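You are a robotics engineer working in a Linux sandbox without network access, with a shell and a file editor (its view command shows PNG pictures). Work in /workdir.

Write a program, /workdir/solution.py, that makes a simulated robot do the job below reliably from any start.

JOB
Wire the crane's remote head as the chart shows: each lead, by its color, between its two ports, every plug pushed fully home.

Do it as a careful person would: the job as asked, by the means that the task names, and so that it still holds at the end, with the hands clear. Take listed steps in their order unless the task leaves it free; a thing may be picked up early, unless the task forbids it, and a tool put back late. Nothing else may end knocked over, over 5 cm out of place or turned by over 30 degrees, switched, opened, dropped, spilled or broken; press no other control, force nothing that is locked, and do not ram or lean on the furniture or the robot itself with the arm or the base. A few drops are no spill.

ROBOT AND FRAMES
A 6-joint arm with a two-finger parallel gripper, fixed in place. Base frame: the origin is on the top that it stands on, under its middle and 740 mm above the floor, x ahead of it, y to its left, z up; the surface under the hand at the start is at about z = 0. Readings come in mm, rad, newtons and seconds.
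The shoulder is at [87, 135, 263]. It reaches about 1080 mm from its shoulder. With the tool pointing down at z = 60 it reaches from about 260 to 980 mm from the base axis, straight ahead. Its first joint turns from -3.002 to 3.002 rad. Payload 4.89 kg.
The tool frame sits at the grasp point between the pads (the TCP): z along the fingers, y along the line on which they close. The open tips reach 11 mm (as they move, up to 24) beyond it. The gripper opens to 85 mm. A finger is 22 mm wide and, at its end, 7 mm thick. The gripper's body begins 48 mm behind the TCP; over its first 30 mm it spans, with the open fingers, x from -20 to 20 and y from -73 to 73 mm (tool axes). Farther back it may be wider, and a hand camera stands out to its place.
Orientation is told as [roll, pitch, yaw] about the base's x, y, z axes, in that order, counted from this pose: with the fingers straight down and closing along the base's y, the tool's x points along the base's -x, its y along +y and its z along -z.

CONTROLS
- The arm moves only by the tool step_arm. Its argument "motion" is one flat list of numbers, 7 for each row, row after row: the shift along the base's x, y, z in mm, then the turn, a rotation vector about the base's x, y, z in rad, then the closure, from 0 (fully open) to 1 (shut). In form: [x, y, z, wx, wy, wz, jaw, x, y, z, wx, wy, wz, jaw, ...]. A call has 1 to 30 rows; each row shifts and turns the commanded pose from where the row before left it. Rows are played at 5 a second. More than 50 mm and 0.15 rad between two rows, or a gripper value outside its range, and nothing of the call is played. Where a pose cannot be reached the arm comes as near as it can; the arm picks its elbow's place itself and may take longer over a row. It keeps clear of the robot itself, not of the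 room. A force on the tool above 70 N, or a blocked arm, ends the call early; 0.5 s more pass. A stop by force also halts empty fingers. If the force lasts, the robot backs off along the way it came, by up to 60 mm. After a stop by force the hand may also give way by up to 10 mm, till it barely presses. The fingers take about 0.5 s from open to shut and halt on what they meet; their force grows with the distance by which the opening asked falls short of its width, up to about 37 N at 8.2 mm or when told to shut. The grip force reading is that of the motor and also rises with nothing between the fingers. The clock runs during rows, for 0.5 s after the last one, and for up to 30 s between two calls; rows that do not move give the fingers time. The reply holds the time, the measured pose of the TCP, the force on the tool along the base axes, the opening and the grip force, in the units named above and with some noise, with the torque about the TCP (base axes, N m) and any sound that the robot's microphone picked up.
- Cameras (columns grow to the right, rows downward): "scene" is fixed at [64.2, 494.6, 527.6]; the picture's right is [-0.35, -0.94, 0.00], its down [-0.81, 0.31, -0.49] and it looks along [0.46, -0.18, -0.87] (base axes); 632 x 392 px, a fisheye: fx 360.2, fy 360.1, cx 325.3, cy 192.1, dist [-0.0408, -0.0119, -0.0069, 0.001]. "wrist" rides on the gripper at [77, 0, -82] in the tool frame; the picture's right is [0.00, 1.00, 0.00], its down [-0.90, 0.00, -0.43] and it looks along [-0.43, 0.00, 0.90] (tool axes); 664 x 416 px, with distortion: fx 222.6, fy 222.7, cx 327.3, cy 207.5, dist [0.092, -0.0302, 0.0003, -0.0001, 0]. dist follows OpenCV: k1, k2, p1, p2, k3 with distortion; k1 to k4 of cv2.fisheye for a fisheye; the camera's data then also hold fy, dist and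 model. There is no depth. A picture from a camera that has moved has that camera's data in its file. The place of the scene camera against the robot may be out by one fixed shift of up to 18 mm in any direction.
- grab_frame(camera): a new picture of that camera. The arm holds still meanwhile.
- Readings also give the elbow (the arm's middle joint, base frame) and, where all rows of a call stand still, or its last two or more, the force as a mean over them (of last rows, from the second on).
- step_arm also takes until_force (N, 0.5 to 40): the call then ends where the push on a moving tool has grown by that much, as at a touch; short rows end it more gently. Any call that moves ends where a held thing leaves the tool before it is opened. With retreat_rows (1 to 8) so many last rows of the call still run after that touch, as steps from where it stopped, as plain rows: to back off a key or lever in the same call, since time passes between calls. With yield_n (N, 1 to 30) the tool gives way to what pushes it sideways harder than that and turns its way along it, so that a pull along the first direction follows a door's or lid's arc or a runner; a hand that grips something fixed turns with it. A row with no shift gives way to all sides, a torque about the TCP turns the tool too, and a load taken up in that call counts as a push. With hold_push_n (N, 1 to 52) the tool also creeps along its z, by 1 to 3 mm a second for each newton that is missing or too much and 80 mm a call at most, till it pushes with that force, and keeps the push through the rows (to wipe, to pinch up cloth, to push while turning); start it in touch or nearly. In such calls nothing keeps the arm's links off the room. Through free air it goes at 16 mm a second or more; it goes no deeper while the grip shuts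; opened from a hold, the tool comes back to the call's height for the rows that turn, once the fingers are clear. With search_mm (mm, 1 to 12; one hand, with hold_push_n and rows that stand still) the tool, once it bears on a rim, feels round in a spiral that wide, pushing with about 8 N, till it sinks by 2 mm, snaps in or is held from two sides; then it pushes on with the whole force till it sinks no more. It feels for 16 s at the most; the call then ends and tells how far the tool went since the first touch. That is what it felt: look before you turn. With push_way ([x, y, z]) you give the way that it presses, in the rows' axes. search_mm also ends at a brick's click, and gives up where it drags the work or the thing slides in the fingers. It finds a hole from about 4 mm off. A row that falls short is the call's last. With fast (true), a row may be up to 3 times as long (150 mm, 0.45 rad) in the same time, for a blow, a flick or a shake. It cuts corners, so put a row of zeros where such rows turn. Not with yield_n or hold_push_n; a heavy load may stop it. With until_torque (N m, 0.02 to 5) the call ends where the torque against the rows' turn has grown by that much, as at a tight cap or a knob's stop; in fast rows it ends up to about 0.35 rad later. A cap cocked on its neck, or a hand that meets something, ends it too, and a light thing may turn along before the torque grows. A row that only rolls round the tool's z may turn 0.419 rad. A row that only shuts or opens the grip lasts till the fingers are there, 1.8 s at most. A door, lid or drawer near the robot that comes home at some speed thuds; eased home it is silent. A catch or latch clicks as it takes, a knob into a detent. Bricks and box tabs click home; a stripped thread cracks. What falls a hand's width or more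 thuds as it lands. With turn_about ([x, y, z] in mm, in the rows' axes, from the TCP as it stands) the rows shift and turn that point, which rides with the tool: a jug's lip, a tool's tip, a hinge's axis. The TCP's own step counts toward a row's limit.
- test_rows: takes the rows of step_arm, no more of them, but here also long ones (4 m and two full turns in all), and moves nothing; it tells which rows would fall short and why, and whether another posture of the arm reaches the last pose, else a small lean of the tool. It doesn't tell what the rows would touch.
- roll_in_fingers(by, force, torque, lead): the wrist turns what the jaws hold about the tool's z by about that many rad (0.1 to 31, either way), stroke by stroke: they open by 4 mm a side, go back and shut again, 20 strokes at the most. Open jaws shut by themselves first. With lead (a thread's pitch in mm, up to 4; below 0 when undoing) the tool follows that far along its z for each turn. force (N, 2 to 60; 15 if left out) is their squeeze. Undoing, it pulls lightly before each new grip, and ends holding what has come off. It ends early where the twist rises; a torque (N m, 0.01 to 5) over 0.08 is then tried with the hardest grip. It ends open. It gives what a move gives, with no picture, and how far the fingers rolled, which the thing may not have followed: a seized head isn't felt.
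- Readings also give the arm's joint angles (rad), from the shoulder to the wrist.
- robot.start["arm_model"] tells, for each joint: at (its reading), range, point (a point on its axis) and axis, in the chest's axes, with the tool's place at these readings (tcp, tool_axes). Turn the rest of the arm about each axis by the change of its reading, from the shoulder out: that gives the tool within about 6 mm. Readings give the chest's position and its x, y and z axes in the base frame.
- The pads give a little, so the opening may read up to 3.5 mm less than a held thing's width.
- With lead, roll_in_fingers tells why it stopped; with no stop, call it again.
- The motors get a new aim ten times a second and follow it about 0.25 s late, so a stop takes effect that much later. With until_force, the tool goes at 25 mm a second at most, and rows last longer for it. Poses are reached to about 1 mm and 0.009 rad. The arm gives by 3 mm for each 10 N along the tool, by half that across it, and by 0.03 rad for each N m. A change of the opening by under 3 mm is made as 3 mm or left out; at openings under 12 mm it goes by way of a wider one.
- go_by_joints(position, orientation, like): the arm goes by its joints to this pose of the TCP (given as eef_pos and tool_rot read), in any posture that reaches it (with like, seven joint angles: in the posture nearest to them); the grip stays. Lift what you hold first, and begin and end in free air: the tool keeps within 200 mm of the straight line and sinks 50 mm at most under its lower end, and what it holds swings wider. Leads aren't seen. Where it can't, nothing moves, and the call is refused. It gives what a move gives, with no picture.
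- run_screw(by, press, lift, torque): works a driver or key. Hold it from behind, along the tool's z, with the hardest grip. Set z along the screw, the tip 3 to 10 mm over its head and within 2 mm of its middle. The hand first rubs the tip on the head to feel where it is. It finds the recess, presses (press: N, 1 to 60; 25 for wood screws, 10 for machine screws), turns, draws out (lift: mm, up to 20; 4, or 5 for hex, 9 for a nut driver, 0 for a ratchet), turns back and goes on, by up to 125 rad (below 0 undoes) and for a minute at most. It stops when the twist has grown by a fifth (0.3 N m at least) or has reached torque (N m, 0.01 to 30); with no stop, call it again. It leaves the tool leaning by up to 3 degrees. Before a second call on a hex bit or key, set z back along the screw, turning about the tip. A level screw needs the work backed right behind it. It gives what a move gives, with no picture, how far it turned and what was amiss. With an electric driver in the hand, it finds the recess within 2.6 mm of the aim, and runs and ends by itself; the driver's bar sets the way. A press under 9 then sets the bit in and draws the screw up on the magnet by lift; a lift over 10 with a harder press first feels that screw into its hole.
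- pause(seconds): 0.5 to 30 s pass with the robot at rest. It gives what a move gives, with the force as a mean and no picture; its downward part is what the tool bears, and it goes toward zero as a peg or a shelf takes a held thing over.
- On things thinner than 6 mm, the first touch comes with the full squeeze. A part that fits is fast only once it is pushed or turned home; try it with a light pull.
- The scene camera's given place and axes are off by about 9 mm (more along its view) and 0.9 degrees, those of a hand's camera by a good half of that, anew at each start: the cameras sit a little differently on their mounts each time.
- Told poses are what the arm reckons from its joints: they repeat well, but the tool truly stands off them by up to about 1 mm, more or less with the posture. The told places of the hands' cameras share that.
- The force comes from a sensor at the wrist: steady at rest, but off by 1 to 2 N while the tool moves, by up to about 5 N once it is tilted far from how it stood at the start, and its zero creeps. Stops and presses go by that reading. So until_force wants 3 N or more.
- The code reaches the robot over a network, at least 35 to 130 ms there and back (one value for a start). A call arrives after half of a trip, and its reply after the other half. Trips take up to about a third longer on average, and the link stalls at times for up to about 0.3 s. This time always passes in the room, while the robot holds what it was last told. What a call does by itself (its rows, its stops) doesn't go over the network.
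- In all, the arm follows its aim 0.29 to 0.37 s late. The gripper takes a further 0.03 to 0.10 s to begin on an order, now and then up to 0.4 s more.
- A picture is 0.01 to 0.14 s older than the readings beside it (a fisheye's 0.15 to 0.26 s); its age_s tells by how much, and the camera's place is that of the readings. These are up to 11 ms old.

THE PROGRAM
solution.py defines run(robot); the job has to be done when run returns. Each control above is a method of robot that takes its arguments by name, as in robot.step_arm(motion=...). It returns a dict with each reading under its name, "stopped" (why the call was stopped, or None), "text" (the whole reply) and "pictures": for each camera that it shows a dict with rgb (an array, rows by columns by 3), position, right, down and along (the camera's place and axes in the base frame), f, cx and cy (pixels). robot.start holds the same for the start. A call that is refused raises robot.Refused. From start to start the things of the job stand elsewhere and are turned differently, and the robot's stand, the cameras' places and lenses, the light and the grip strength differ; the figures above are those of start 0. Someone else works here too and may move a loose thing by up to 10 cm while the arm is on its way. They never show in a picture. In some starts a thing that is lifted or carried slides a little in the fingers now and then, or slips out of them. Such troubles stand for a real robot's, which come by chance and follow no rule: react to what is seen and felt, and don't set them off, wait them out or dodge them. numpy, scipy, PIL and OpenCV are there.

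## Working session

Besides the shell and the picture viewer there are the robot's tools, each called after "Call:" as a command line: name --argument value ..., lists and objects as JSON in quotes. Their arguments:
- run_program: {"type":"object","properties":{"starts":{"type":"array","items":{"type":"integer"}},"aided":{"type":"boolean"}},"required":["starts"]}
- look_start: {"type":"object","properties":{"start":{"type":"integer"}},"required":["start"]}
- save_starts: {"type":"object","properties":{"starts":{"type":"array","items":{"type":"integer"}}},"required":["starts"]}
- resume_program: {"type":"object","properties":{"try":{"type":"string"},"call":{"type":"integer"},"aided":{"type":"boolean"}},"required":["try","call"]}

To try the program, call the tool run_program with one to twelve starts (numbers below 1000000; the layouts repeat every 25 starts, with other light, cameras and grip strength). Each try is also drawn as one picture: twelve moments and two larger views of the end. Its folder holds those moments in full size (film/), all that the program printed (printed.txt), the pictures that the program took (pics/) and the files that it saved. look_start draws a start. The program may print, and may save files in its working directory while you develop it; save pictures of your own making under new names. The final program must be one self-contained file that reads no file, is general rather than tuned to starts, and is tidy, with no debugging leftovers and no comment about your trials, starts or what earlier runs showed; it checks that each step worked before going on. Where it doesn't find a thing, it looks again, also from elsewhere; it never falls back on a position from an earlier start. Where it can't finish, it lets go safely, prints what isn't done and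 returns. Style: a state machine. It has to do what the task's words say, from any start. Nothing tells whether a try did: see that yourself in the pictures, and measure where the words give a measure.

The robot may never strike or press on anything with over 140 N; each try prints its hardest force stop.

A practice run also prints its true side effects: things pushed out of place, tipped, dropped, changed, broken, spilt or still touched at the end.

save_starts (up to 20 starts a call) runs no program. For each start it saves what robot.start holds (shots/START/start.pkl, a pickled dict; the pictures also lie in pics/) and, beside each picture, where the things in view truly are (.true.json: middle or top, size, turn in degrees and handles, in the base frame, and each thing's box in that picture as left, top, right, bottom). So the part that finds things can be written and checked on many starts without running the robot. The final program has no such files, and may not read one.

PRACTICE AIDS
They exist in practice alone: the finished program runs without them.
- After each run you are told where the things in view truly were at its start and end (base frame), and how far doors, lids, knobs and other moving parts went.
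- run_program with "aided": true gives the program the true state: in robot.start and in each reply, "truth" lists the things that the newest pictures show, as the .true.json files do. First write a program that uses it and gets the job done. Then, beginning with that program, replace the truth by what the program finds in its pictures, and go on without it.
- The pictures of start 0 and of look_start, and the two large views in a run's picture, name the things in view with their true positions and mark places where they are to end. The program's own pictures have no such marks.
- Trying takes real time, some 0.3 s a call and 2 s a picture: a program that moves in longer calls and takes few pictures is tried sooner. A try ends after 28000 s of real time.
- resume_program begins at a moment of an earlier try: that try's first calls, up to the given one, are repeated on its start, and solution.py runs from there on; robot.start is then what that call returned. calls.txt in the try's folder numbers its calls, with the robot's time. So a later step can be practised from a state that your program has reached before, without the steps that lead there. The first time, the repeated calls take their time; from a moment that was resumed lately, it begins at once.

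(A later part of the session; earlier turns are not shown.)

```bash
cd /workdir && cat dev/p3_rig.py dev/p4_ports.py
```

```text
# ---------------------------------------------------------------- the row of devices

DEVICE_TOP = 76.0
DEVICE_DEPTH = 118.0
SCREW_TABS = np.array([165.0, 0.0, -215.0, -390.0])


@dataclass
class Rig:
    origin: np.ndarray
    angle: float

    def point(self, u, v, z=0.0):
        u, v, z = (np.asarray(a, float)[..., None] for a in np.broadcast_arrays(u, v, z))
        return self.origin + u * heading(self.angle) + v * heading(self.angle + np.pi / 2) + z * UP

    def local(self, points):
        return (points - self.origin) @ turned(self.angle)

    @property
    def inward(self):
        """The yaw of a plug that points into a port."""
        return self.angle - np.pi / 2


def tints(rgb):
    """How red, green, blue and yellow each pixel is, whatever its brightness."""
    red, green, blue = cv2.split(cv2.GaussianBlur(np.float32(rgb), (0, 0), 0.6))
    total = red + green + blue + 20
    return {"red": (red - np.maximum(green, blue)) / total,
            "green": (green - np.maximum(red, blue)) / total,
            "blue": (blue - (2 * red + green) / 3) / total,
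            "yellow": (np.minimum(red, green) - blue) / total}


def find_rig(views):
    """Finds the red battery beside the blue controller; gives the rig and how well it fits."""
    cell, reach = 5.0, 50
    x, y = np.meshgrid(np.arange(-400, 1150, cell), np.arange(-1150, 1150, cell))
    grid = np.stack([x, y, np.full_like(x, DEVICE_TOP)], -1)
    layers = {"red": [], "blue": []}
    for view in views:
        tint, clear, pixels = tints(view.rgb), view.clear(), view.project(grid)
        layers["red"].append(sample(ramp(tint["red"], 0.08, 0.14) * clear, pixels))
        layers["blue"].append(sample(ramp(tint["blue"], 0.015, 0.05) * clear, pixels))
    agreed = {name: np.sort(layer, 0)[-2] for name, layer in layers.items()}
    offsets = np.stack(np.meshgrid(*[np.arange(-reach, reach + 1) * cell] * 2), -1)
    best = (0.0, None)
    for angle in np.radians(np.arange(-180, 180, 4)):
        u, v = np.moveaxis(offsets @ turned(angle)[:2, :2], -1, 0)
        scores = []
        for name, middle, half in (("red", 140, 42), ("blue", -25, 89)):
            outside = np.maximum(np.abs(u - middle) - half, np.abs(v) - DEVICE_DEPTH / 2)
            top, rim = outside < 0, (outside >= 0) & (outside < 35)
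            kernel = np.float32(top / top.sum() - rim / rim.sum())
            scores.append(cv2.filter2D(agreed[name], -1, kernel, borderType=cv2.BORDER_CONSTANT))
        score = np.minimum(*scores) + 0.5 * np.maximum(*scores) * (np.minimum(*scores) > 0.1)
        at = np.unravel_index(score.argmax(), score.shape)
        if score[at] > best[0]:
            origin = Rig(grid[at] * [1, 1, 0], angle).point(-25, DEVICE_DEPTH / 2)
            best = (score[at], Rig(origin, angle))
    return best[1], best[0]


# ---------------------------------------------------------------- ports

PORT_HEIGHT = 40.0
FACE_CELL = 0.5
LABEL_RISE = 21.3
LABELS = {"OUT": (34.8, 12.2, -0.25), "POWER": (52.4, 10.4, 0.1), "PAN": (33.4, 12.2, 0.25),
          "TILT": (34.8, 12.2, -0.2), "VIDEO": (51.0, 12.2, 0.4)}  # width, height, offset along u
RIMS = {"red": (7.5, 7.5), "green": (13.5, 10.0), "blue": (13.5, 10.0), "white": (16.0, 6.5)}


@dataclass(frozen=True)
class Port:
    device: str
    label: str
    colour: str
    u: float

    def __str__(self):
        return f"{self.device} {self.label}"


PORTS = [Port("battery", "OUT", "red", 165), Port("controller", "POWER", "red", 60),
         Port("controller", "PAN", "green", 0), Port("controller", "TILT", "blue", -60),
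         Port("head", "PAN", "green", -155), Port("head", "TILT", "blue", -215),
         Port("head", "VIDEO", "white", -275), Port("monitor", "VIDEO", "white", -390)]


def face_grid(margin=0.0):
    """Offsets (u, z) from a port's middle that cover it and its label, as seen from the front."""
    return np.meshgrid(np.arange(29 + margin, -29.1 - margin, -FACE_CELL),
                       np.arange(31 + margin, -10.1 - margin, -FACE_CELL))


def fine_detail(image):
    return cv2.GaussianBlur(image, (0, 0), 0.8) - cv2.GaussianBlur(image, (0, 0), 6)


@cache
def port_pattern(port):
    """What a port looks like: a bright rim round a dark hole, under its white label."""
    u, z = face_grid()
    word = np.zeros((200, 700), np.uint8)
    cv2.putText(word, port.label, (30, 150), cv2.FONT_HERSHEY_SIMPLEX, 4, 255, 17, cv2.LINE_AA)
    left, top, width, height = cv2.boundingRect(word)
    wide, high, offset = LABELS[port.label]
    pixels = np.stack([left + width * (0.5 - (u - offset) / wide),
                       top + height * (0.5 - (z - LABEL_RISE) / high)], -1)
    half = np.array(RIMS[port.colour]) / 2
    edge = np.hypot(u, z) - half[0] if port.colour == "red" else np.maximum(abs(u) - half[0], abs(z) - half[1])
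    hole = 1.2 * np.exp(-(edge / 0.7) ** 2) - 0.6 * (edge < -0.5)
    return fine_detail(np.float32(sample(word, pixels) / 255 + hole))


def sight_ports(view, rig, margin):
    """Where the ports show in a view, within margin of where the rig has them: [(port, pixel)]."""
    brightness, clear = np.log(np.float32(view.rgb[..., 1]) + 12), view.clear()
    sightings = []
    for port in PORTS:
        sight = rig.local(view.place) - [port.u, 0, PORT_HEIGHT]
        u, z = face_grid()
        cover = sample(clear, view.project(rig.point(port.u + u[::8, ::8], 0, PORT_HEIGHT + z[::8, ::8])))
        if cover.mean() < 0.97 or sight[1] / np.dot(sight, sight) < 0.0017:
            continue
        u, z = face_grid(margin)
        patch = sample(brightness, view.project(rig.point(port.u + u, 0, PORT_HEIGHT + z)), 4.0)
        scores = cv2.matchTemplate(fine_detail(patch), port_pattern(port), cv2.TM_CCOEFF_NORMED)
        row, column = np.unravel_index(scores[1:-1, 1:-1].argmax(), np.array(scores.shape) - 2)
        near = scores[row:row + 3, column:column + 3]
        if near[1, 1] == near.max() and near[1, 1] > 0.4:
            peak = [at + 1 + (line[0] - line[2]) / (2 * (line[0] - 2 * line[1] + line[2]) - 1e-9)
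                    for at, line in ((column, near[1]), (row, near[:, 1]))]
            du, dz = margin - FACE_CELL * np.array(peak)
            sightings.append((port, view.project(rig.point(port.u + du, 0, PORT_HEIGHT + dz))))
    return sightings


def fit_rig(views, rig, mount, margin):
    """Fits the rig's pose and the camera's mount (changed in place) to the ports in the views.

    Gives the rig and the ports whose sightings agree with it, one entry for each sighting.
    """
    sightings = [(view, sight_ports(view, rig, margin)) for view in views]
    sightings = [(view, seen) for view, seen in sightings if seen]
    if not sightings:
        return rig, []
    spread = np.array([4.0, 4.0, 4.0, 0.008, 0.008, 0.008])

    def misses(values):
        mount[:] = values[4:]
        trial = Rig(values[:3], values[3])
        return np.concatenate([view.project(trial.point([port.u for port, _ in seen], 0, PORT_HEIGHT))
                               - [pixel for _, pixel in seen] for view, seen in sightings])

    def residuals(values):
        return np.r_[misses(values).ravel(), 0.3 * values[4:] / spread, 0.3 * values[2] / 3]

    values = np.r_[rig.origin, rig.angle, mount]
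    for scale in (margin / 2, margin / 8, 0.4):
        values = least_squares(residuals, values, loss="cauchy", f_scale=max(scale, 0.4),
                               x_scale=np.r_[4, 4, 4, 0.01, spread]).x
    ports = [port for _, seen in sightings for port, _ in seen]
    return Rig(values[:3], values[3]), [port for port, miss in zip(ports, misses(values)) if np.hypot(*miss) < 1.2]
```

```bash
cd /workdir && cat dev/p5_plugs.py
```

```text
# ---------------------------------------------------------------- plugs and leads in pictures

COLOURS = ("red", "green", "blue", "white")
BODY_LENGTH = 32.0
BODIES = {"red": (13.0, 13.0), "green": (15.0, 14.0), "blue": (15.0, 14.0), "white": (21.0, 13.0)}
NOSES = {"red": (10.0, 5.5, 5.5), "green": (13.0, 11.7, 8.0), "blue": (13.0, 11.7, 8.0), "white": (9.0, 14.0, 4.5)}


@dataclass(frozen=True, eq=False)
class Plug:
    """A plug by the middle of its body; the x of its axes points along the nose."""
    colour: str
    centre: np.ndarray
    yaw: float
    pitch: float = 0.0
    on_side: bool = False
    match: float = 0.0

    @property
    def axes(self):
        return turned(self.yaw, self.pitch)

    @property
    def section(self):
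        """Width and height as it lies."""
        return BODIES[self.colour][::-1 if self.on_side else 1]

    def flat(self):
        """The same plug, taken to lie on its broad face."""
        return replace(self, on_side=False, centre=np.r_[self.centre[:2], BODIES[self.colour][1] / 2])

    def outlines(self):
        """Corner points of the body, the sleeve, the start of the cable and the nose."""
        rear = -BODY_LENGTH / 2
        nose, *nose_section = NOSES[self.colour]
        nose_section = nose_section[::-1 if self.on_side else 1]
        parts = [prism(rear, -rear, *np.subtract(self.section, 0.8)), cone(rear, 4.2, rear - 11, 2.8),
                 cone(rear - 11, 2.3, rear - 22, 2.3), prism(-rear, nose - rear, *nose_section)]
        axes = self.axes
        return [self.centre + part @ axes.T for part in parts]


class Stretch(Plug):
    """A short, straight piece of a lead's cable."""
    section = (4.0, 4.0)


@cache
def prism(back, front, width, height):
    return np.array([[x, y * width / 2, z * height / 2] for x in (back, front) for y in (-1, 1) for z in (-1, 1)])


@cache
def cone(back, back_radius, front, front_radius):
    return np.array([[x, radius * np.cos(turn), radius * np.sin(turn)] for turn in np.arange(6) * np.pi / 3
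                     for x, radius in ((back, back_radius), (front, front_radius))])


def depth_inside(corners, pixels):
    """How far each pixel lies inside the hull of the corners; below 0 outside."""
    hull = corners[cv2.convexHull(np.float32(corners), returnPoints=False).ravel()]
    edges = np.roll(hull, -1, 0) - hull
    normals = edges[:, ::-1] * [-1, 1] / (np.hypot(*edges.T)[:, None] + 1e-9)
    return (normals @ pixels.T - (normals * hull).sum(1)[:, None]).min(0)


class Survey:
    """A view sorted by colour: maps[colour] is how surely a pixel has it; metal counts as white."""

    def __init__(self, view, rig):
        self.view = view
        self.table = self.table_mask(rig)
        red, green, blue = cv2.split(cv2.GaussianBlur(np.float32(view.rgb), (0, 0), 0.6))
        yellow = np.float32(np.interp(green, [100, 200], [1.8, 0.55]))
        least_blue = np.float32(np.interp(green, [115, 150], [0.10, 0.03]))
        self.strengths = {
            "red": ((red - green - yellow * np.maximum(green - blue, 0)) / np.minimum(red + green + 40, 300) - 0.025) / 0.08,
            "green": ((green - np.maximum(red, blue)) / (red + green + 40) - 0.02) / 0.08,
            "blue": ((blue - red) / (blue + red + 60) - least_blue) / 0.07 * ramp(blue - green, -4, 4)}
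        self.maps = {colour: ramp(strength, 0, 1) for colour, strength in self.strengths.items()}
        vivid = np.maximum.reduce(list(self.maps.values()))
        pale = self.paleness(green, blue, vivid)
        fringe = cv2.dilate(self.maps["blue"], np.ones((3, 3)))
        self.strengths["white"] = np.minimum((pale - 0.04) / 0.12, 1.6) * (1 - np.maximum(vivid, fringe))
        self.strengths["blue"] = np.maximum(self.strengths["blue"], fringe * ramp(pale, 0.1, 0.4))
        self.maps = {colour: ramp(strength, 0, 1) for colour, strength in self.strengths.items()}
        self.bare = self.table * (1 - np.maximum.reduce(list(self.maps.values())))

    def table_mask(self, rig):
        """1 where the view shows the table in front of the devices, or what lies on it."""
        height, width = self.view.rgb.shape[:2]
        rays = self.view.rays(np.stack(np.mgrid[:height:4, :width:4][::-1], -1) + 1.5) @ turned(rig.angle)
        eye = rig.local(self.view.place)
        u, v, _ = np.moveaxis(eye + rays * (eye[2] / np.maximum(-rays[..., 2:], 1e-3)), -1, 0)
        nearest = 3 + max(0.0, -eye[1]) * DEVICE_TOP / max(eye[2] - DEVICE_TOP, 1.0)
        on_tab = (v < 27) & (np.abs(u[..., None] - SCREW_TABS).min(-1) < 14)
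        ahead = (v > nearest) & (v < 520) & (u > -600) & (u < 380) & ~on_tab
        return cv2.resize(np.float32(ahead), (width, height)) * self.view.clear()

    def paleness(self, green, blue, vivid):
        """How much less yellow a pixel is than the table, be that in the sun or in the shade."""
        pale = (blue + 4) / (green + 4)
        bare = (self.table > 0.9) & (cv2.dilate(vivid, np.ones((5, 5))) < 0.3) & (pale < 1.0)
        levels = np.geomspace(12, 256, 9)
        bands = [pale[bare & (green >= low) & (green < high)] for low, high in zip(levels, levels[1:])]
        known = [(level, np.median(band)) for level, band in zip(1.2 * levels, bands) if len(band) > 200]
        pale -= np.interp(green, *zip(*known or [(0, 0.75)]))
        coarse = np.uint8(np.clip(128 + 250 * pale * bare, 0, 255))[::4, ::4]
        return pale - cv2.resize(np.float32(cv2.medianBlur(coarse, 25)) - 128, pale.shape[::-1]) / 250

    def scale(self, point):
        """Pixels for each mm at a point."""
        return self.view.focal[0] / np.linalg.norm(point - self.view.place)

    def shows(self, plug):
        """The share of a plug's corners that nothing of the robot or the devices hides."""
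        return sample(self.table, self.view.project(np.concatenate(plug.outlines()[::3]))).mean()

    def blobs(self, colour, rig):
        """Places where the colour is too thick for a cable."""
        cell = 1.5
        u, v, _ = rig.local(self.view.place)
        grid = rig.point(*np.meshgrid(u + np.arange(-330, 330, cell), np.arange(max(v - 260, 0), v + 260, cell)), 8)
        flat = sample(self.maps[colour] * self.table, self.view.project(grid))
        disc = cv2.getStructuringElement(cv2.MORPH_ELLIPSE, (9, 9))
        thick = cv2.filter2D(flat, -1, disc / disc.sum())
        thick = np.uint8(thick > np.maximum(0.5, 0.75 * cv2.dilate(flat, disc)))
        count, _, stats, middles = cv2.connectedComponentsWithStats(thick)
        return [grid[round(middles[i, 1]), round(middles[i, 0])] for i in range(1, count) if 12 < stats[i, 4] < 900]


class Patch:
    """The pixels of a survey round a plug, to hold that plug's silhouette against."""

    def __init__(self, survey, plug, margin, any_yaw=False):
        self.view = survey.view
        scale = survey.scale(plug.centre)
        stride = max(1, round(scale * (1.5 if any_yaw else 0.8)))
        corners = np.concatenate(plug.outlines()[:2] + plug.outlines()[3:])
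        if any_yaw:
            corners = plug.centre + np.array([30 * heading(turn) for turn in np.arange(8) * np.pi / 4])
        corners = self.view.project(corners)
        low = np.clip(corners.min(0) - margin * scale, 0, None).astype(int)
        high = np.minimum(corners.max(0) + margin * scale + 1, survey.table.shape[::-1]).astype(int)
        pixels = np.mgrid[low[0]:max(high[0], low[0]):stride, low[1]:max(high[1], low[1]):stride].reshape(2, -1).T
        self.pixels = pixels[depth_inside(corners, pixels) > -margin * scale]
        at = self.pixels[:, 1], self.pixels[:, 0]
        strength = survey.strengths[plug.colour][at]
        core = np.hypot(*(self.pixels - self.view.project(plug.centre)).T) < 7 * scale
        level = max(0.5, np.percentile(np.r_[0, strength[core]], 60))
        self.own = ramp(strength, max(0, 0.2 * level - 0.3), 0.6 * level)
        metal = (survey.maps["white"][at] + survey.maps["blue"][at]) * (plug.colour != "white")
        self.solid = np.minimum(1, self.own + metal)
        others = sum(survey.maps[colour][at] for colour in COLOURS if colour not in (plug.colour, "white"))
        self.weight = survey.table[at] * np.clip(1 - others, 0.25, 1) * stride / scale

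    def compare(self, plug):
        """What is expected and what is seen, of the plug's own colour and of it together with metal."""
        *coloured, nose = [ramp(depth_inside(self.view.project(part), self.pixels), -1.3, 1.3)
                           for part in plug.outlines()]
        coloured = np.maximum.reduce(coloured)
        tinted = nose * self.own * (plug.colour in ("white", "blue"))
        expected = np.r_[np.maximum(coloured, tinted), np.maximum(coloured, nose)]
        weight = np.tile(self.weight, 2)
        return expected * weight, np.r_[self.own, self.solid] * weight


def overlap(patches, plug):
    expected, seen = np.concatenate([patch.compare(plug) for patch in patches], 1)
    return np.minimum(expected, seen).sum() / (np.maximum(expected, seen).sum() + 1e-6)


def refine(plug, surveys, free):
    """Fits a plug's silhouette to the surveys; free says how far (x, y, z, yaw, pitch) may stray."""
    free = np.array(free, float)
    for margin in (6.0, 3.5):
        patches, first = [Patch(survey, plug, margin) for survey in surveys], plug

        def moved(values):
            shift = values * free
            return replace(first, centre=first.centre + shift[:3], yaw=first.yaw + shift[3], pitch=first.pitch + shift[4])

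        def residuals(values):
            trial = moved(values)
            resting = [(trial.centre[2] - level) / max(free[2], 1e-3), trial.pitch / max(free[4], 1e-3)] if free[2] else [0, 0]
            return np.concatenate([np.subtract(*patch.compare(trial)) for patch in patches] + [values * 0.1, resting])

        level = plug.section[1] / 2
        values = np.zeros(5)
        for _ in range(5):
            misses = residuals(values)
            slopes = np.array([(residuals(values + 0.03 * step) - misses) / 0.03 if free @ step else 0 * misses
                               for step in np.eye(5)])
            change = -np.linalg.solve(slopes @ slopes.T + 0.5 * np.eye(5), slopes @ misses)
            values += 1.3 * change
            if np.abs(change).max() < 0.02:
                break
        plug = moved(values)
    return replace(plug, match=overlap([Patch(survey, plug, 3.5) for survey in surveys], plug))


def best_surveys(plug, surveys, count):
    """The surveys that show a plug best."""
    rated = [(survey.scale(plug.centre) * survey.shows(plug) ** 3, survey) for survey in surveys]
    rated.sort(key=lambda pair: -pair[0])
    return [survey for rating, survey in rated[:count] if rating > max(0.3, 0.6 * rated[0][0])]


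def plug_at(colour, point, surveys):
    """The plug that best explains a blob of its colour, or None."""
    guess = Plug(colour, np.r_[point[:2], BODIES[colour][1] / 2], 0.0)
    surveys = best_surveys(guess, surveys, 2)
    if not surveys:
        return None
    patches = [Patch(surveys[0], guess, 2.0, any_yaw=True)]
    yaw = max(np.arange(12) * np.pi / 12, key=lambda yaw: sum(overlap(patches, replace(guess, yaw=yaw + half)) for half in (0, np.pi)))
    trials = [replace(guess, yaw=yaw + half, on_side=on_side, centre=np.r_[point[:2], BODIES[colour][1 - on_side] / 2])
              for half in (0, np.pi) for on_side in {False, colour == "white"}]
    return max((refine(trial, surveys, (4, 4, 0, 0.15, 0)) for trial in trials), key=lambda plug: plug.match)


def find_plugs(colour, surveys, rig):
    """All that may be a plug of this colour lying on the table, the surest first."""
    points, plugs = [], []
    for survey in surveys:
        for point in survey.blobs(colour, rig):
            if all(np.linalg.norm(point - other) > 9 for other in points):
                points.append(point)
    found = [plug for point in points if (plug := plug_at(colour, point, surveys))
             and rig.local(np.concatenate(plug.outlines()[::3]))[:, 1].min() > -3]
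    for plug in sorted(found, key=lambda plug: -plug.match):
        if all(np.linalg.norm(plug.centre - other.centre) > 12 for other in plugs):
            plugs.append(plug)
    return plugs


def posed(plug, surveys):
    """The plug with its height and pitch from several views, or flat on the table if that fits as well."""
    free = refine(plug, surveys, (2, 2, 3, 0.05, 0.15))
    return free if free.match > plug.match + 0.025 or abs(free.pitch) > np.radians(4) else plug


def find_stretches(colour, surveys, rig, near):
    """Stretches of cable round a point, on the table or over it, that all views agree on."""
    u, v, _ = rig.local(near)
    u, v = np.meshgrid(u + np.arange(-170, 170, 1.5), np.arange(max(v - 170, 10), v + 170, 1.5))
    stretches = []
    for height in np.arange(2, 46, 4):
        grid = rig.point(u, v, height)
        shown, seen = np.moveaxis([[sample(layer, survey.view.project(grid)) > 0.4
                                    for layer in (survey.table, survey.maps[colour])] for survey in surveys], 1, 0)
        points = grid[((shown & seen).sum(0) >= 3) & ~(shown & ~seen).any(0)]
        for point in points[::3]:
            close = points[np.linalg.norm(points - point, axis=1) < 12]
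            if len(close) < 15 or any(np.linalg.norm((point - other.centre)[:2]) < 10 for other in stretches):
                continue
            spread, ways = np.linalg.eigh(np.cov(close[:, :2].T))
            if spread[0] < 4 and spread[1] > 25:
                stretches.append(Stretch(colour, close.mean(0), np.arctan2(ways[1, 1], ways[0, 1])))
    return stretches


def trace_cable(plugs, survey):
    """The pixels along a cable, from the first of its plugs to the second: the cheapest way over its colour."""
    own, height, width = survey.maps[plugs[0].colour], *survey.table.shape
    cost = (1 + 12 * (1 - own) + 25 * survey.bare).ravel()
    index = np.arange(height * width).reshape(height, width)
    steps = [(index[:-1, 1:-1].ravel(), index[down:height - 1 + down, 1 + right:width - 1 + right].ravel(), np.hypot(down, right))
             for down, right in ((0, 1), (1, -1), (1, 0), (1, 1))]
    one, other, lengths = np.concatenate([[a, b, length * (cost[a] + cost[b])] for a, b, length in steps], 1)
    ends = np.clip(survey.view.project(np.array([plug.centre for plug in plugs])), 2, [width - 3, height - 3]).astype(int)
    way, goal = [index[ends[0, 1], ends[0, 0]]], index[ends[1, 1], ends[1, 0]]
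    graph = csr_matrix((lengths, (one.astype(int), other.astype(int))), (cost.size,) * 2)
    _, next_pixel = dijkstra(graph, directed=False, indices=goal, return_predecessors=True)
    while way[-1] != goal:
        way.append(next_pixel[way[-1]])
    return np.unravel_index(way, own.shape)
```

```bash
cd /workdir && cat dev/p6_hand.py
```

```text
# ---------------------------------------------------------------- the hand among the things

# Boxes round the row, the head's camera, the screen, the joystick and the chart: u, half width, front v, top.
FIXTURES = [(-110, 330, 0, DEVICE_TOP), (-220, 80, -35, 190), (-390, 80, -80, 190), (0, 25, -62, 140),
            (-110, 240, -140, 120), (-110, 240, -200, 240), (-110, 240, -260, 380)]
LINK_RADIUS = 52.0
WRIST_RANGE = 2.85
FINGER_WIDTH, FINGER_THICKNESS = 22.0, 7.5
# Ways to hold a plug: with the camera ahead of it or not, the hand's lean, and what speaks against it.
HOLDS = [(False, 0, 0), (False, 20, 15), (True, -33, 20), (True, -18, 30), (True, 0, 35)]
ROLLS = (0, -7, 7, -13, 13, -19, 19)


@cache
def hand_hull(opening):
    """Points on the outside of the hand and its camera, with x ahead and z up the tool."""
    tip, gap = -finger_reach(opening), opening / 2
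    knuckle = np.interp(opening, [0, 40, 85], [63, 68, 74])
    outline = np.array([[11, gap + 7.5, tip], [11, gap + 10, tip + 20], [20, gap + 31, tip + 42],
                        [20, knuckle, 66], [20, knuckle, 90]])
    edge = np.concatenate([np.linspace(low, high, 6) for low, high in zip(outline, outline[1:])])
    fingers = [edge * [x, y, 1] for x in (-1, 0, 1) for y in (-1, 1)]
    body = [radius * heading(turn) + height * UP for turn in np.arange(12) * np.pi / 6
            for radius, height in ((42, 70), (42, 150), (55, 160), (55, 250))]
    camera = prism(-105, -55, 50, 40) + 97 * UP
    return np.concatenate(fingers + [body, camera])


def arm_joints(place, axes):
    """The shoulder, the three joints of the wrist and the elbow's axis, with the tool at this pose."""
    last = place + 242 * axes[:, 2]
    left = heading(Arm.free_yaw(last) + np.pi / 2)
    across = np.cross(left, axes[:, 2])
    middle = last - 100 * across / np.linalg.norm(across)
    return SHOULDER + 7 * left, middle - 127 * left, middle, last, left


def arm_spine(place, axes):
    """Points along the forearm and the wrist."""
    shoulder, first, middle, last, left = arm_joints(place, axes)
    span = np.linalg.norm(first - shoulder)
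    way = (first - shoulder) / span
    along = (UPPER_ARM ** 2 - FOREARM ** 2 + span ** 2) / (2 * span)
    elbow = shoulder + along * way + np.sqrt(max(0, UPPER_ARM ** 2 - along ** 2)) * np.cross(way, left)
    return np.concatenate([np.linspace(elbow, first, 10), np.linspace(first - 15 * left, middle, 5), [last]])


def overreach(place, angles):
    """How far a pose lies beyond the arm's easy reach."""
    shoulder, first, *_ = arm_joints(place, turned(*angles))
    return max(0.0, np.linalg.norm(first - shoulder) - (UPPER_ARM + FOREARM - 25))


def within_reach(place, angles):
    """The place, drawn toward the shoulder at its height as far as the arm needs it."""
    way = (SHOULDER - place) * [1, 1, 0]
    return place + 1.25 * overreach(place, angles) * way / np.linalg.norm(way)


def clearance(rig, place, angles, opening, seated=()):
    """The least distance of hand and arm from the devices and from the plugs seated in them."""
    boxes = FIXTURES + [(port.u, 11, 48, PORT_HEIGHT + 8) for port in seated]
    middle, half, front, top = np.array(boxes).T[..., None]

    def beyond(points):
        u, v, z = rig.local(points).T
        return np.array([abs(u - middle) - half, v - front, z - top])

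    axes = turned(*angles)
    return min(beyond(place + hand_hull(round(opening)) @ axes.T).max(0).min(),
               np.linalg.norm(np.maximum(beyond(arm_spine(place, axes)), 0), axis=0).min() - LINK_RADIUS)


def finger_drop(axes, opening):
    """How far the lowest corner of the fingertips lies under their middle."""
    return np.abs(axes[2, :2]) @ [FINGER_WIDTH / 2, opening / 2 + FINGER_THICKNESS]


def clutter(points, surveys):
    """How surely something lies at each point: it is free if any view shows bare table behind it."""
    return 1 - np.max([sample(survey.bare, survey.view.project(points)) for survey in surveys], 0)


def covered(points, surveys):
    """How surely something lies on the table at each point, or no view shows it."""
    shown, bare = np.moveaxis([[sample(layer, survey.view.project(points)) for layer in (survey.table, survey.bare)]
                               for survey in surveys], 1, 0)
    return np.maximum((shown - bare).max(0), 1 - shown.max(0))


def in_loop(rig, colour, point):
    """Whether a point lies where the loop of that lead will come to lie."""
    one, other = (port.u for port in PORTS if port.colour == colour)
    u, v, _ = rig.local(point)
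    return np.hypot((u - (one + other) / 2) / (abs(one - other) / 2 + 45), max(0, v - 60) / 165) < 1


def seated_plug(rig, port, gap=0.0):
    return Plug(port.colour, rig.point(port.u, BODY_LENGTH / 2 + gap, PORT_HEIGHT), rig.inward)


@dataclass(frozen=True, eq=False)
class Hold:
    """How a plug sits between the fingers."""
    offset: np.ndarray  # of its middle from the TCP, in the hand's axes
    yaw: float  # of the hand as it took the plug
    lean: float  # of the hand, at which the plug is level


@dataclass(frozen=True, eq=False)
class Grasp:
    """A way to take a plug, or a stretch of cable, by its sides from above."""
    plug: Plug
    yaw: float  # of the hand, counted without wrapping
    lean: float
    roll: float
    back: float  # of the fingertips' middle, behind the body's
    lift: float  # of the fingertips' lowest edge, over the table or what the plug lies on
    opening: float

    @property
    def angles(self):
        return np.array([self.yaw, self.lean, self.roll])

    @property
    def kind(self):
        return self.plug.colour, np.cos(self.yaw - self.plug.yaw) > 0, self.lean, self.roll

    @property
    def tip(self):
        floor = max(0.0, self.plug.centre[2] - self.plug.section[1] / 2 - 3)
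        height = floor + self.lift + finger_drop(turned(*self.angles), self.opening)
        return (self.plug.centre - self.back * heading(self.plug.yaw)) * [1, 1, 0] + height * UP

    @property
    def place(self):
        return self.tip + finger_reach(self.plug.section[0]) * turned(*self.angles)[:, 2]

    @property
    def overlap(self):
        """How far the higher of the two pads reaches down the plug's side."""
        width, height = self.plug.section
        pad = self.tip[2] + width / 2 * abs(np.sin(self.roll)) - 8 * abs(np.sin(self.lean))
        return self.plug.centre[2] + height / 2 - pad

    def hold(self, place, axes):
        """The hold that results from closing the fingers at this pose; the pads centre and square the plug."""
        on_edge = np.dot(self.plug.section, np.abs([np.sin(self.roll), np.cos(self.roll)])) / 2
        centre = np.r_[self.plug.centre[:2], max(self.plug.centre[2], on_edge)]
        along = self.plug.axes[:, 0] @ axes
        return Hold((centre - place) @ axes * [1, 0, 1], self.yaw, -np.arctan(along[2] / along[0]))

    def fouling(self, surveys):
        """About how many cubic mm of other things the fingers would meet as they sink and close."""
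        reach = np.arange(self.plug.section[0] / 2 + 3.5, self.opening / 2 + FINGER_THICKNESS + 2, 2)
        swept = np.stack(np.meshgrid(np.arange(-12, 13, 2), np.r_[-reach, reach], np.arange(1, 34, 2)), -1)
        points = self.tip + swept.reshape(-1, 3) @ turned(*self.angles).T
        return 8 * ramp(clutter(points, surveys), 0.35, 0.75).sum()


def plugging_grasps(plug, swing, port_place):
    """Grasps from which the wrist can swing the plug into its port, each with what speaks against it."""
    for reverse, lean, drawback in HOLDS:
        yaw = Arm.yaw_near(plug.yaw + swing + np.pi * reverse, port_place) - swing
        if abs(yaw - Arm.free_yaw(plug.centre)) > WRIST_RANGE:
            continue
        for roll, back, lift, play in product(ROLLS, (0, 4, -3, 8), (1.5, 5.5), (15, 9)):
            grasp = Grasp(plug, yaw, *np.radians([lean, roll]), 4 - abs(lean) / 9 + back, lift, plug.section[0] + play)
            if grasp.overlap > 2.5:
                yield grasp, drawback + 6 * abs(roll) + 5 * abs(back) + 40 * (lift > 2) + 25 * (play < 12)


def moving_grasps(plug):
    """Grasps that are good enough to move the plug aside, each with what speaks against it."""
    for half, lean, roll, back, lift, play in product((0.0, np.pi), (0, 25, -25), ROLLS, (2, -6, 10, -14, 18),
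                                                      (1.0, 5.5), (9, 15)):
        grasp = Grasp(plug, Arm.yaw_near(plug.yaw + half, plug.centre), *np.radians([lean, roll]), back, lift,
                      plug.section[0] + play)
        if abs(grasp.yaw - Arm.free_yaw(plug.centre)) < WRIST_RANGE and grasp.overlap > 3.5:
            yield grasp, 3 * abs(roll) + 2 * abs(lean) + 5 * abs(back - 2) + 30 * (lift > 2) + 15 * (play < 12)


def cable_grasps(stretches, near):
    """Grasps on stretches of cable, each with what speaks against it."""
    for stretch, half in product(stretches, (0.0, np.pi)):
        grasp = Grasp(stretch, Arm.yaw_near(stretch.yaw + half, stretch.centre), 0.0, 0.0, 0.0, 0.3, 22.0)
        if abs(grasp.yaw - Arm.free_yaw(stretch.centre)) < WRIST_RANGE:
            yield grasp, 3 * np.linalg.norm(stretch.centre - near)
```

```bash
cd /workdir && sed -n 1,420p dev/p7_job.py
```

```text
# ---------------------------------------------------------------- the job

LOOKOUTS = [[((520, 0, 520), 70, 0), ((520, 0, 520), 0, 10), ((520, 0, 520), -80, 25), ((450, -30, 520), -120, 25)],
            [((400, 300, 560), 60, 10), ((600, 150, 560), 0, 10), ((600, -200, 560), -30, 10), ((350, -400, 560), -90, 10)]]
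ROW_VIEWS = [(70, 140, 140, 0, 50), (-110, 140, 140, 0, 50), (-290, 140, 140, 0, 50)]  # u, v, z, turn and lean
PORT_VIEWS = [(-270, 70, 110, -35, 45), (-230, 70, 110, 40, 45), (-200, 130, 120, 85, 5), (-110, 45, 125, 0, 10),
              (-40, 130, 120, -85, 5), (10, 70, 110, -40, 45), (20, 70, 110, 35, 45)]
PLUG_VIEWS = [(30, 62, -15), (30, -62, -15), (-75, 0, 0)]  # ahead of the plug, beside it, and lean
MAIN_SPOTS = [(-290, 130), (-110, 150), (70, 130)]
MORE_SPOTS = [(-200, 300), (0, 300), (-430, 130), (210, 130), (-400, 300), (160, 300)]
ORDER = ("red", "white", "green", "blue")
MOST_TRIES = 16
MOST_FOULING = 250.0
SURE_MATCH, LEAST_MATCH = 0.68, 0.5
CARRY_HEIGHT, HANGING_HEIGHT = 68.0, 400.0
LEAD_SPAN = 380.0
MOST_PULL = 6.0


class State(Enum):
    FIND_DEVICES = auto()
    MEASURE_PORTS = auto()
    SURVEY = auto()
    CHOOSE = auto()
    INSPECT = auto()
    FIND_CABLE = auto()
    GRASP = auto()
    CARRY = auto()
    INSERT = auto()
    PUT_DOWN = auto()
    CHECK_PORT = auto()
    CHECK_ALL = auto()
    FINISH = auto()
    END = auto()


def among(plug, others):
    return any(other.colour == plug.colour and np.linalg.norm(plug.centre - other.centre) < 12 for other in others)


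class Job:
    """The state machine: each state is the method of its name, which gives the next state."""

    def __init__(self, robot):
        self.arm = Arm(robot)
        self.rig = None
        self.seated = set()
        self.tries, self.misses = Counter(), Counter()
        self.surveys, self.close_ups, self.spots = [], [], []
        self.plugs = {}  # the loose plugs of each colour
        self.mistaken, self.awkward = [], []  # what was no plug, and plugs that can't be plugged in as they lie
        self.snagged = set()
        self.plug = self.port = self.chosen = self.held = None  # with no port, the plug is only moved aside
        self.overhead = False
        self.tipping = 0

    def step(self, state):
        return getattr(self, state.name.lower())()

    # ---- getting about

    @property
    def outward(self):
        return heading(self.rig.inward + np.pi)

    def travel(self, place, angles, **options):
        """Goes to a pose, by way of open air where the straight way comes near the devices."""
        arm, rig = self.arm, self.rig
        opening = max(arm.opening, FULL_OPENING * (1 - arm.closure))
        ends = [np.r_[arm.aim, arm.angles], np.r_[place, np.pad(angles, (0, 3 - len(angles)))]]
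        room = min(8, *(clearance(rig, end[:3], end[3:], opening) - 0.5 for end in ends))
        for distance in (0, 60, 100, 140, 190, 260):
            vias = [end + np.r_[max(0, distance - rig.local(end[:3])[1]) * self.outward, 0, 0, 0] for end in ends]
            way = [ends[0], *vias, ends[1]]
            poses = np.concatenate([np.linspace(one, other, 12) for one, other in zip(way, way[1:])])
            if all(clearance(rig, pose[:3], pose[3:], opening) > room for pose in poses):
                break
        return all(arm.move(goal[:3], goal[3:], **options) for before, goal in zip(way, way[1:])
                   if np.abs(goal - before).max() > 1e-6)

    def survey_from(self, eye, yaw, lean):
        """Takes a picture from as near that place as the hand can safely go."""
        angles = (self.arm.yaw_near(yaw, eye) if abs(yaw - self.arm.free_yaw(eye)) > WRIST_RANGE else yaw, lean)
        place = within_reach(eye - turned(*angles) @ TOOL_DOWN @ CAMERA_PLACE, angles)
        place[2] = max(place[2], 70)
        self.arm.closure = 0.0
        for _ in range(80):
            if clearance(self.rig, place, angles, FULL_OPENING) > 10:
                break
            place = place + 3 * self.outward + 3 * UP * (place[2] < DEVICE_TOP + 25)
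        self.travel(place, angles)
        return Survey(self.arm.look(), self.rig)

    def survey_over(self, u, v, height=260):
        eye = self.rig.point(u, v, height)
        return self.survey_from(eye, self.arm.yaw_near(self.rig.inward + np.pi, eye), np.radians(-15))

    def survey_round(self, point, yaw):
        self.close_ups = [self.survey_from(point + turned(yaw) @ [ahead, side, 160], yaw, np.radians(lean))
                          for ahead, side, lean in PLUG_VIEWS]

    def rise(self, height=110.0):
        self.arm.shift(max(0.0, height - self.arm.place[2]) * UP, step=20)

    # ---- the devices

    def find_devices(self):
        arm = self.arm
        self.tries["devices"] += 1
        if self.tries["devices"] > 4:
            self.rig = None
            return State.FINISH
        self.rise(520)
        views = []
        for place, yaw, lean in LOOKOUTS[1 - self.tries["devices"] % 2]:
            arm.move(place, np.radians([yaw, lean]))
            views.append(arm.look())
        rig, score = find_rig(views)
        if score < 0.35:
            return State.FIND_DEVICES
        views = []
        for place in (rig.point(-160, 220, 500), rig.point(20, 220, 330)):
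            arm.move(place, (arm.yaw_near(rig.inward, place), np.radians(20)))
            views.append(arm.look())
        self.rig, score = find_rig(views)
        return State.MEASURE_PORTS if score > 0.35 else State.FIND_DEVICES

    def measure_ports(self):
        arm, views = self.arm, []
        for poses, margins in ((ROW_VIEWS, (40, 12)), (PORT_VIEWS, (10, 4))):
            for u, v, z, turn, lean in poses:
                place = self.rig.point(u, v, z)
                arm.move(place, (arm.yaw_near(self.rig.inward, place) + np.radians(turn), np.radians(lean)))
                views.append(arm.look())
            for margin in margins:
                self.rig, seen = fit_rig(views, self.rig, arm.mount, margin)
            if len(set(seen)) < 5:
                arm.mount[:] = 0
                arm.shift(100 * self.outward)
                return State.FIND_DEVICES
        return State.SURVEY

    def is_seated(self, port, survey):
        expected = seated_plug(self.rig, port)
        found = refine(expected, [survey], (3, 3, 0, 0.05, 0))
        return found.match > LEAST_MATCH and np.linalg.norm(found.centre - expected.centre) < 6

    def looks_seated(self, port):
        """Looks down along the front at the port, from one side and, if need be, from the other."""
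        side = 70 * np.sign(-110 - port.u)
        return any(self.is_seated(port, self.survey_over(port.u + offset, 25, 200)) for offset in (side, -side))

    def check_port(self):
        self.rise()
        if self.looks_seated(self.port):
            self.seated.add(self.port)
        return State.SURVEY

    def check_all(self):
        surveys = [self.survey_over(u, 25, 200) for u in (-320, -130, 90)]
        loose = {port for port in self.seated
                 if not any(self.is_seated(port, survey) for survey in best_surveys(seated_plug(self.rig, port), surveys, 1))
                 and not self.looks_seated(port)}
        self.seated -= loose
        return State.SURVEY if loose else State.FINISH

    # ---- choosing a plug

    def open_ports(self, colour):
        return [port for port in PORTS if port.colour == colour and port not in self.seated]

    def anchors(self, colour):
        return [seated_plug(self.rig, port).centre for port in self.seated if port.colour == colour]

    def unfinished(self):
        return [colour for colour in ORDER if self.open_ports(colour) and self.tries[colour] < MOST_TRIES]

    def loose_plugs(self, colour, least=SURE_MATCH):
        plugs = [plug for plug in find_plugs(colour, self.surveys, self.rig)
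                 if plug.match > least and not among(plug, self.mistaken)
                 and all(np.linalg.norm(plug.centre - anchor) < LEAD_SPAN for anchor in self.anchors(colour))]
        return sorted(plugs[:len(self.open_ports(colour))], key=lambda plug: self.rig.local(plug.centre)[1])

    def in_way_of(self, colour):
        """The loose plugs of other leads that this lead's loop would cover."""
        return [plug for other, plugs in self.plugs.items() for plug in plugs
                if other != colour and in_loop(self.rig, colour, plug.centre)]

    def survey(self):
        if not self.unfinished():
            return State.CHECK_ALL
        u = self.rig.local(self.arm.place)[0]
        self.surveys = [self.survey_over(*spot) for spot in (MAIN_SPOTS if u < -110 else MAIN_SPOTS[::-1])]
        self.plugs = {colour: self.loose_plugs(colour) for colour in self.unfinished()}
        self.spots, self.awkward = list(MORE_SPOTS), []
        return State.CHOOSE

    def search(self, colour):
        """Looks from more and more places, until the lead's loose plugs are all found."""
        ports = self.open_ports(colour)
        self.spots.sort(key=lambda spot: -abs(spot[0] - ports[0].u))
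        while len(self.plugs[colour]) < len(ports) and self.spots:
            self.surveys.append(self.survey_over(*self.spots.pop()))
            self.plugs[colour] = self.loose_plugs(colour)
        if len(self.plugs[colour]) < len(ports):
            self.plugs[colour] = self.loose_plugs(colour, LEAST_MATCH)
        return self.plugs[colour]

    def choose(self):
        """Takes a plug that can go in as things lie; if there is none, one that is to be moved aside."""
        colours = sorted(self.unfinished(), key=lambda colour: (len(self.open_ports(colour)), len(self.in_way_of(colour))))
        in_way = []
        for colour in colours:
            plugs = self.search(colour)
            if self.anchors(colour) and colour in self.snagged:
                self.snagged.remove(colour)
                self.plug = Stretch(colour, self.anchors(colour)[0] + 80 * self.outward, 0.0)
                return State.FIND_CABLE
            if plugs and self.anchors(colour) and self.in_way_of(colour) and self.tries["waiting", colour] < 5:
                in_way += self.in_way_of(colour)
                continue
            for plug in plugs:
                if not among(plug, self.awkward):
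                    return self.aim_for_port(plug)
        self.tries.update(("waiting", colour) for colour in colours if self.anchors(colour) and self.in_way_of(colour))
        unseen = [Stretch(colour, seated_plug(self.rig, self.open_ports(colour)[0], 100).centre, 0.0)
                  for colour in colours if not self.plugs[colour]]
        options = in_way + self.awkward[::-1] + unseen
        if not options:
            return State.SURVEY
        self.plug, self.port = options[self.tries["moves"] % len(options)], None
        self.tries["moves"] += 1
        self.tries["moves", self.plug.colour] += 1
        if self.plug in unseen:
            self.mistaken = []
        return State.FIND_CABLE if self.plug in unseen or self.tries["moves", self.plug.colour] % 3 == 0 else State.INSPECT

    def aim_for_port(self, plug):
        """Picks the port that keeps the lead's bend, and whether the lead must first be lifted clear."""
        colour = plug.colour
        mates = [other for other in self.plugs[colour] if other is not plug]
        on_right = mates and (mates[0].centre - plug.centre) @ plug.axes[:, 1] > 0
        self.plug, self.port = plug, self.open_ports(colour)[-1 if on_right else 0]
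        hemmed_in = any(in_loop(self.rig, port.colour, one.centre) for port in self.seated for one in self.plugs[colour])
        self.overhead = not self.anchors(colour) and (
            hemmed_in or not mates or among(mates[0], self.awkward) or colour in self.snagged)
        return State.INSPECT

    # ---- taking a plug

    def swing(self):
        """The turn that points the plug at its port and leaves the lead as a plain loop."""
        mates = [port for port in self.seated if port.colour == self.port.colour]
        bias = sum(np.sign(self.port.u - mate.u) for mate in mates) * np.radians(60)
        return wrap(self.rig.inward - self.plug.yaw + bias) - bias

    def grasps(self):
        if self.port:
            return list(plugging_grasps(self.plug, self.swing(), seated_plug(self.rig, self.port).centre))
        return list(moving_grasps(self.plug))

    def way_to_port(self, grasp):
        if not self.port:
            return []
        hold = grasp.hold(grasp.place, turned(*grasp.angles))
        return [self.holding_pose(hold, 70, CARRY_HEIGHT), self.holding_pose(hold, 0)]

    def best_grasp(self, options, most_fouling):
        """The best grasp that the arm can make and follow up, or None."""
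        options = sorted(((grasp, drawback + 120 * self.misses[grasp.kind]) for grasp, drawback in options),
                         key=lambda option: option[1])
        barred = []
        while True:
            cost, best = np.inf, None
            for grasp, drawback in options:
                if (drawback < cost and tuple(grasp.angles) not in barred
                        and clearance(self.rig, grasp.place, grasp.angles, grasp.opening, self.seated) > 2.5
                        and all(clearance(self.rig, *pose, grasp.plug.section[0]) > -1 for pose in self.way_to_port(grasp))
                        and (fouling := grasp.fouling(self.close_ups)) < most_fouling
                        and drawback + max(0, fouling - 60) < cost):
                    cost, best = drawback + max(0, fouling - 60), grasp
            if not best or self.arm.reaches((best.place + 55 * UP, best.angles), (best.place, best.angles),
                                            *self.way_to_port(best)):
                return best
            barred.append(tuple(best.angles))

    def inspect(self):
        """Looks at the plug from three sides and plans the grasp."""
        plug, options = self.plug, self.grasps()
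        self.survey_round(plug.centre, options[0][0].yaw if options else self.arm.yaw_near(plug.yaw, plug.centre))
        found = plug_at(plug.colour, plug.centre, self.close_ups)
        found = found and posed(found, self.close_ups)
        if not found or found.match < LEAST_MATCH + 0.05:
            self.mistaken.append(plug)
            self.plugs[plug.colour] = self.loose_plugs(plug.colour)
            self.awkward = [other for other in self.awkward if not among(other, [plug])]
            return State.CHOOSE
        self.plug = found.flat() if found.on_side else found
        self.chosen = self.best_grasp(self.grasps(), MOST_FOULING if self.port else 6 * MOST_FOULING)
        if self.chosen:
            return State.GRASP
        self.awkward.append(plug)
        return State.CHOOSE if self.port else State.FIND_CABLE

    def find_cable(self):
        """Plans to take the lead by its cable, near a plug that can't be taken."""
        plug, self.port = self.plug, None
        u, v, _ = self.rig.local(plug.centre)
        point = self.rig.point(u, max(v, 70), 0)
        self.survey_round(point, self.arm.yaw_near(self.rig.inward, point))
        stretches = find_stretches(plug.colour, self.close_ups, self.rig, point)
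        self.chosen = self.best_grasp(cable_grasps(stretches, plug.centre), 2 * MOST_FOULING)
        if self.chosen:
            self.plug = self.chosen.plug
            return State.GRASP
        self.tries[plug.colour] += 1
        return State.SURVEY

    def look_again(self):
        """Corrects the grasp by a picture from just over the plug; False if the plug isn't as it was."""
        grasp, survey = self.chosen, Survey(self.arm.look(), self.rig)
        seen, reverse = (refine(replace(grasp.plug, yaw=grasp.plug.yaw + half), [survey], (2, 2, 0, 0.05, 0))
                         for half in (0, np.pi))
        if seen.match < max(LEAST_MATCH, reverse.match - 0.03) or np.linalg.norm(seen.centre - grasp.plug.centre) > 5:
            return False
        self.plug = refine(grasp.plug, self.close_ups + [survey], (2, 2, 0, 0.05, 0))
        self.chosen = replace(grasp, plug=self.plug, yaw=grasp.yaw + wrap(self.plug.yaw - grasp.plug.yaw))
        return True

    def grasp(self):
        arm, grasp = self.arm, self.chosen
        by_cable = isinstance(self.plug, Stretch)
        arm.closure = 1 - grasp.opening / FULL_OPENING
        self.tries[self.plug.colour] += 1
        self.misses[grasp.kind] += 1
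        if not (self.travel(grasp.place + 60 * UP, grasp.angles)
                and arm.move(grasp.place + 25 * UP, step=15, until_force=6) and (by_cable or self.look_again())):
            return self.let_go()
        grasp = self.chosen
        arm.move(grasp.place + 14 * UP, grasp.angles)
        arm.move(grasp.place, step=3, until_force=6)
        arm.set_opening(0)
        self.held = grasp.hold(arm.place, arm.axes)
        if arm.opening < 3 and not by_cable:
            return self.let_go()
        width, height = self.plug.section
        if width > height and height - 1 < arm.opening < (width + height) / 2:
            self.tipping = 1 if self.tries["tipping"] % 2 else -1
            self.tries["tipping"] += 1
        elif self.port and arm.place[2] < grasp.place[2] + 4 and self.holds():
            return State.CARRY
        return State.PUT_DOWN

    def holds(self):
        """Whether the fingers hold the plug as it must go in; a round nose goes in at any roll."""
        width = self.plug.section[0]
        return width - 1.5 < self.arm.opening < width + (6.5 if self.plug.colour == "red" else 1.5)

    def held_centre(self):
        return self.arm.place + self.arm.axes @ self.held.offset

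    # ---- laying down

    def resting_place(self, spot, angles):
        """Where the hand sets what it holds on the table at a spot."""
        axes, width = turned(*angles), self.arm.opening
        place = spot - axes @ self.held.offset
        by_fingers = finger_drop(axes, width + 8) + finger_reach(width) * axes[2, 2]
        by_plug = self.plug.section[1] / 2 - (axes @ self.held.offset)[2]
        return np.r_[place[:2], max(by_fingers, by_plug) + 1]

    def clear_spot(self, angles):
        """A place near the held plug with room for the fingers and the hand, and in no lead's way."""
        rig, colour, start = self.rig, self.plug.colour, self.held_centre() * [1, 1, 0]
        by_cable = isinstance(self.plug, Stretch)
        axes = turned(angles[0] + self.plug.yaw - self.held.yaw)
        area = np.stack(np.meshgrid(np.arange(-18, 31, 3), np.arange(-30, 31, 3), [3]), -1).reshape(-1, 3) @ axes.T
        mates = [plug for plug in self.plugs.get(colour, []) if not among(plug, [self.plug]) and not by_cable]
        loops = {port.colour for port in self.seated} - {colour}

        def drawback(spot):
            (u, v, _), place = rig.local(spot), self.resting_place(spot, angles)
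            return (3 * covered(spot + area, self.surveys + self.close_ups).sum()
                    + abs(np.linalg.norm(spot - start) - 90 * by_cable) - 0.4 * (spot - start) @ axes[:, 0] * (not by_cable)
                    + 10 * max(0, (150 if by_cable else 90) - v) + 2 * max(0, v - 260) + 5 * max(0, abs(u + 110) - 330)
                    + 20 * overreach(place, angles)
                    + sum(10 * max(0, np.linalg.norm(spot - anchor) - (190 if by_cable else 250))
                          for anchor in self.anchors(colour))
                    + sum(400 * (np.prod((np.array([start, spot]) - mate.centre) @ mate.axes[:, 1]) < 0)
                          + 10 * max(0, 45 - np.linalg.norm(spot - mate.centre)) for mate in mates)
                    + sum(300 * in_loop(rig, loop, spot - 20 * self.outward) for loop in loops)
                    + 40 * max(0, 12 - clearance(rig, place, angles, self.chosen.opening, self.seated)))

        return min((start + distance * heading(turn) for distance in (30, 45, 60, 80, 100, 125, 150, 180, 220)
                    for turn in np.arange(20) * np.pi / 10), key=drawback)

    def put_down(self):
        """Lays what the fingers hold on a clear spot; a plug that lay on its side is tipped onto its face."""
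        arm, tipping, self.tipping = self.arm, self.tipping, 0
        if not self.port:
            self.misses[self.chosen.kind] -= 1
        if arm.opening < 3 and not isinstance(self.plug, Stretch):
            return self.let_go()
        arm.closure = 1.0
        angles = (arm.angles[0], self.held.lean, tipping * np.radians(55))
        place = self.resting_place(self.clear_spot(angles), angles)
        height = 18 if arm.place[2] < 45 and not tipping else 55
        arm.shift(max(0, height + 25 - arm.place[2]) * UP + 3 * self.outward, step=6)
        self.travel(place + height * UP, angles, step=10, until_force=MOST_PULL)
        arm.move(self.resting_place(self.held_centre(), arm.angles), step=4, until_force=6)
        if tipping:
            arm.set_opening(arm.opening + 8)
            arm.shift(35 * arm.axes[:, 2], step=5)
        return self.let_go()

    def let_go(self):
        self.arm.set_opening(self.chosen.opening)
        self.rise()
```

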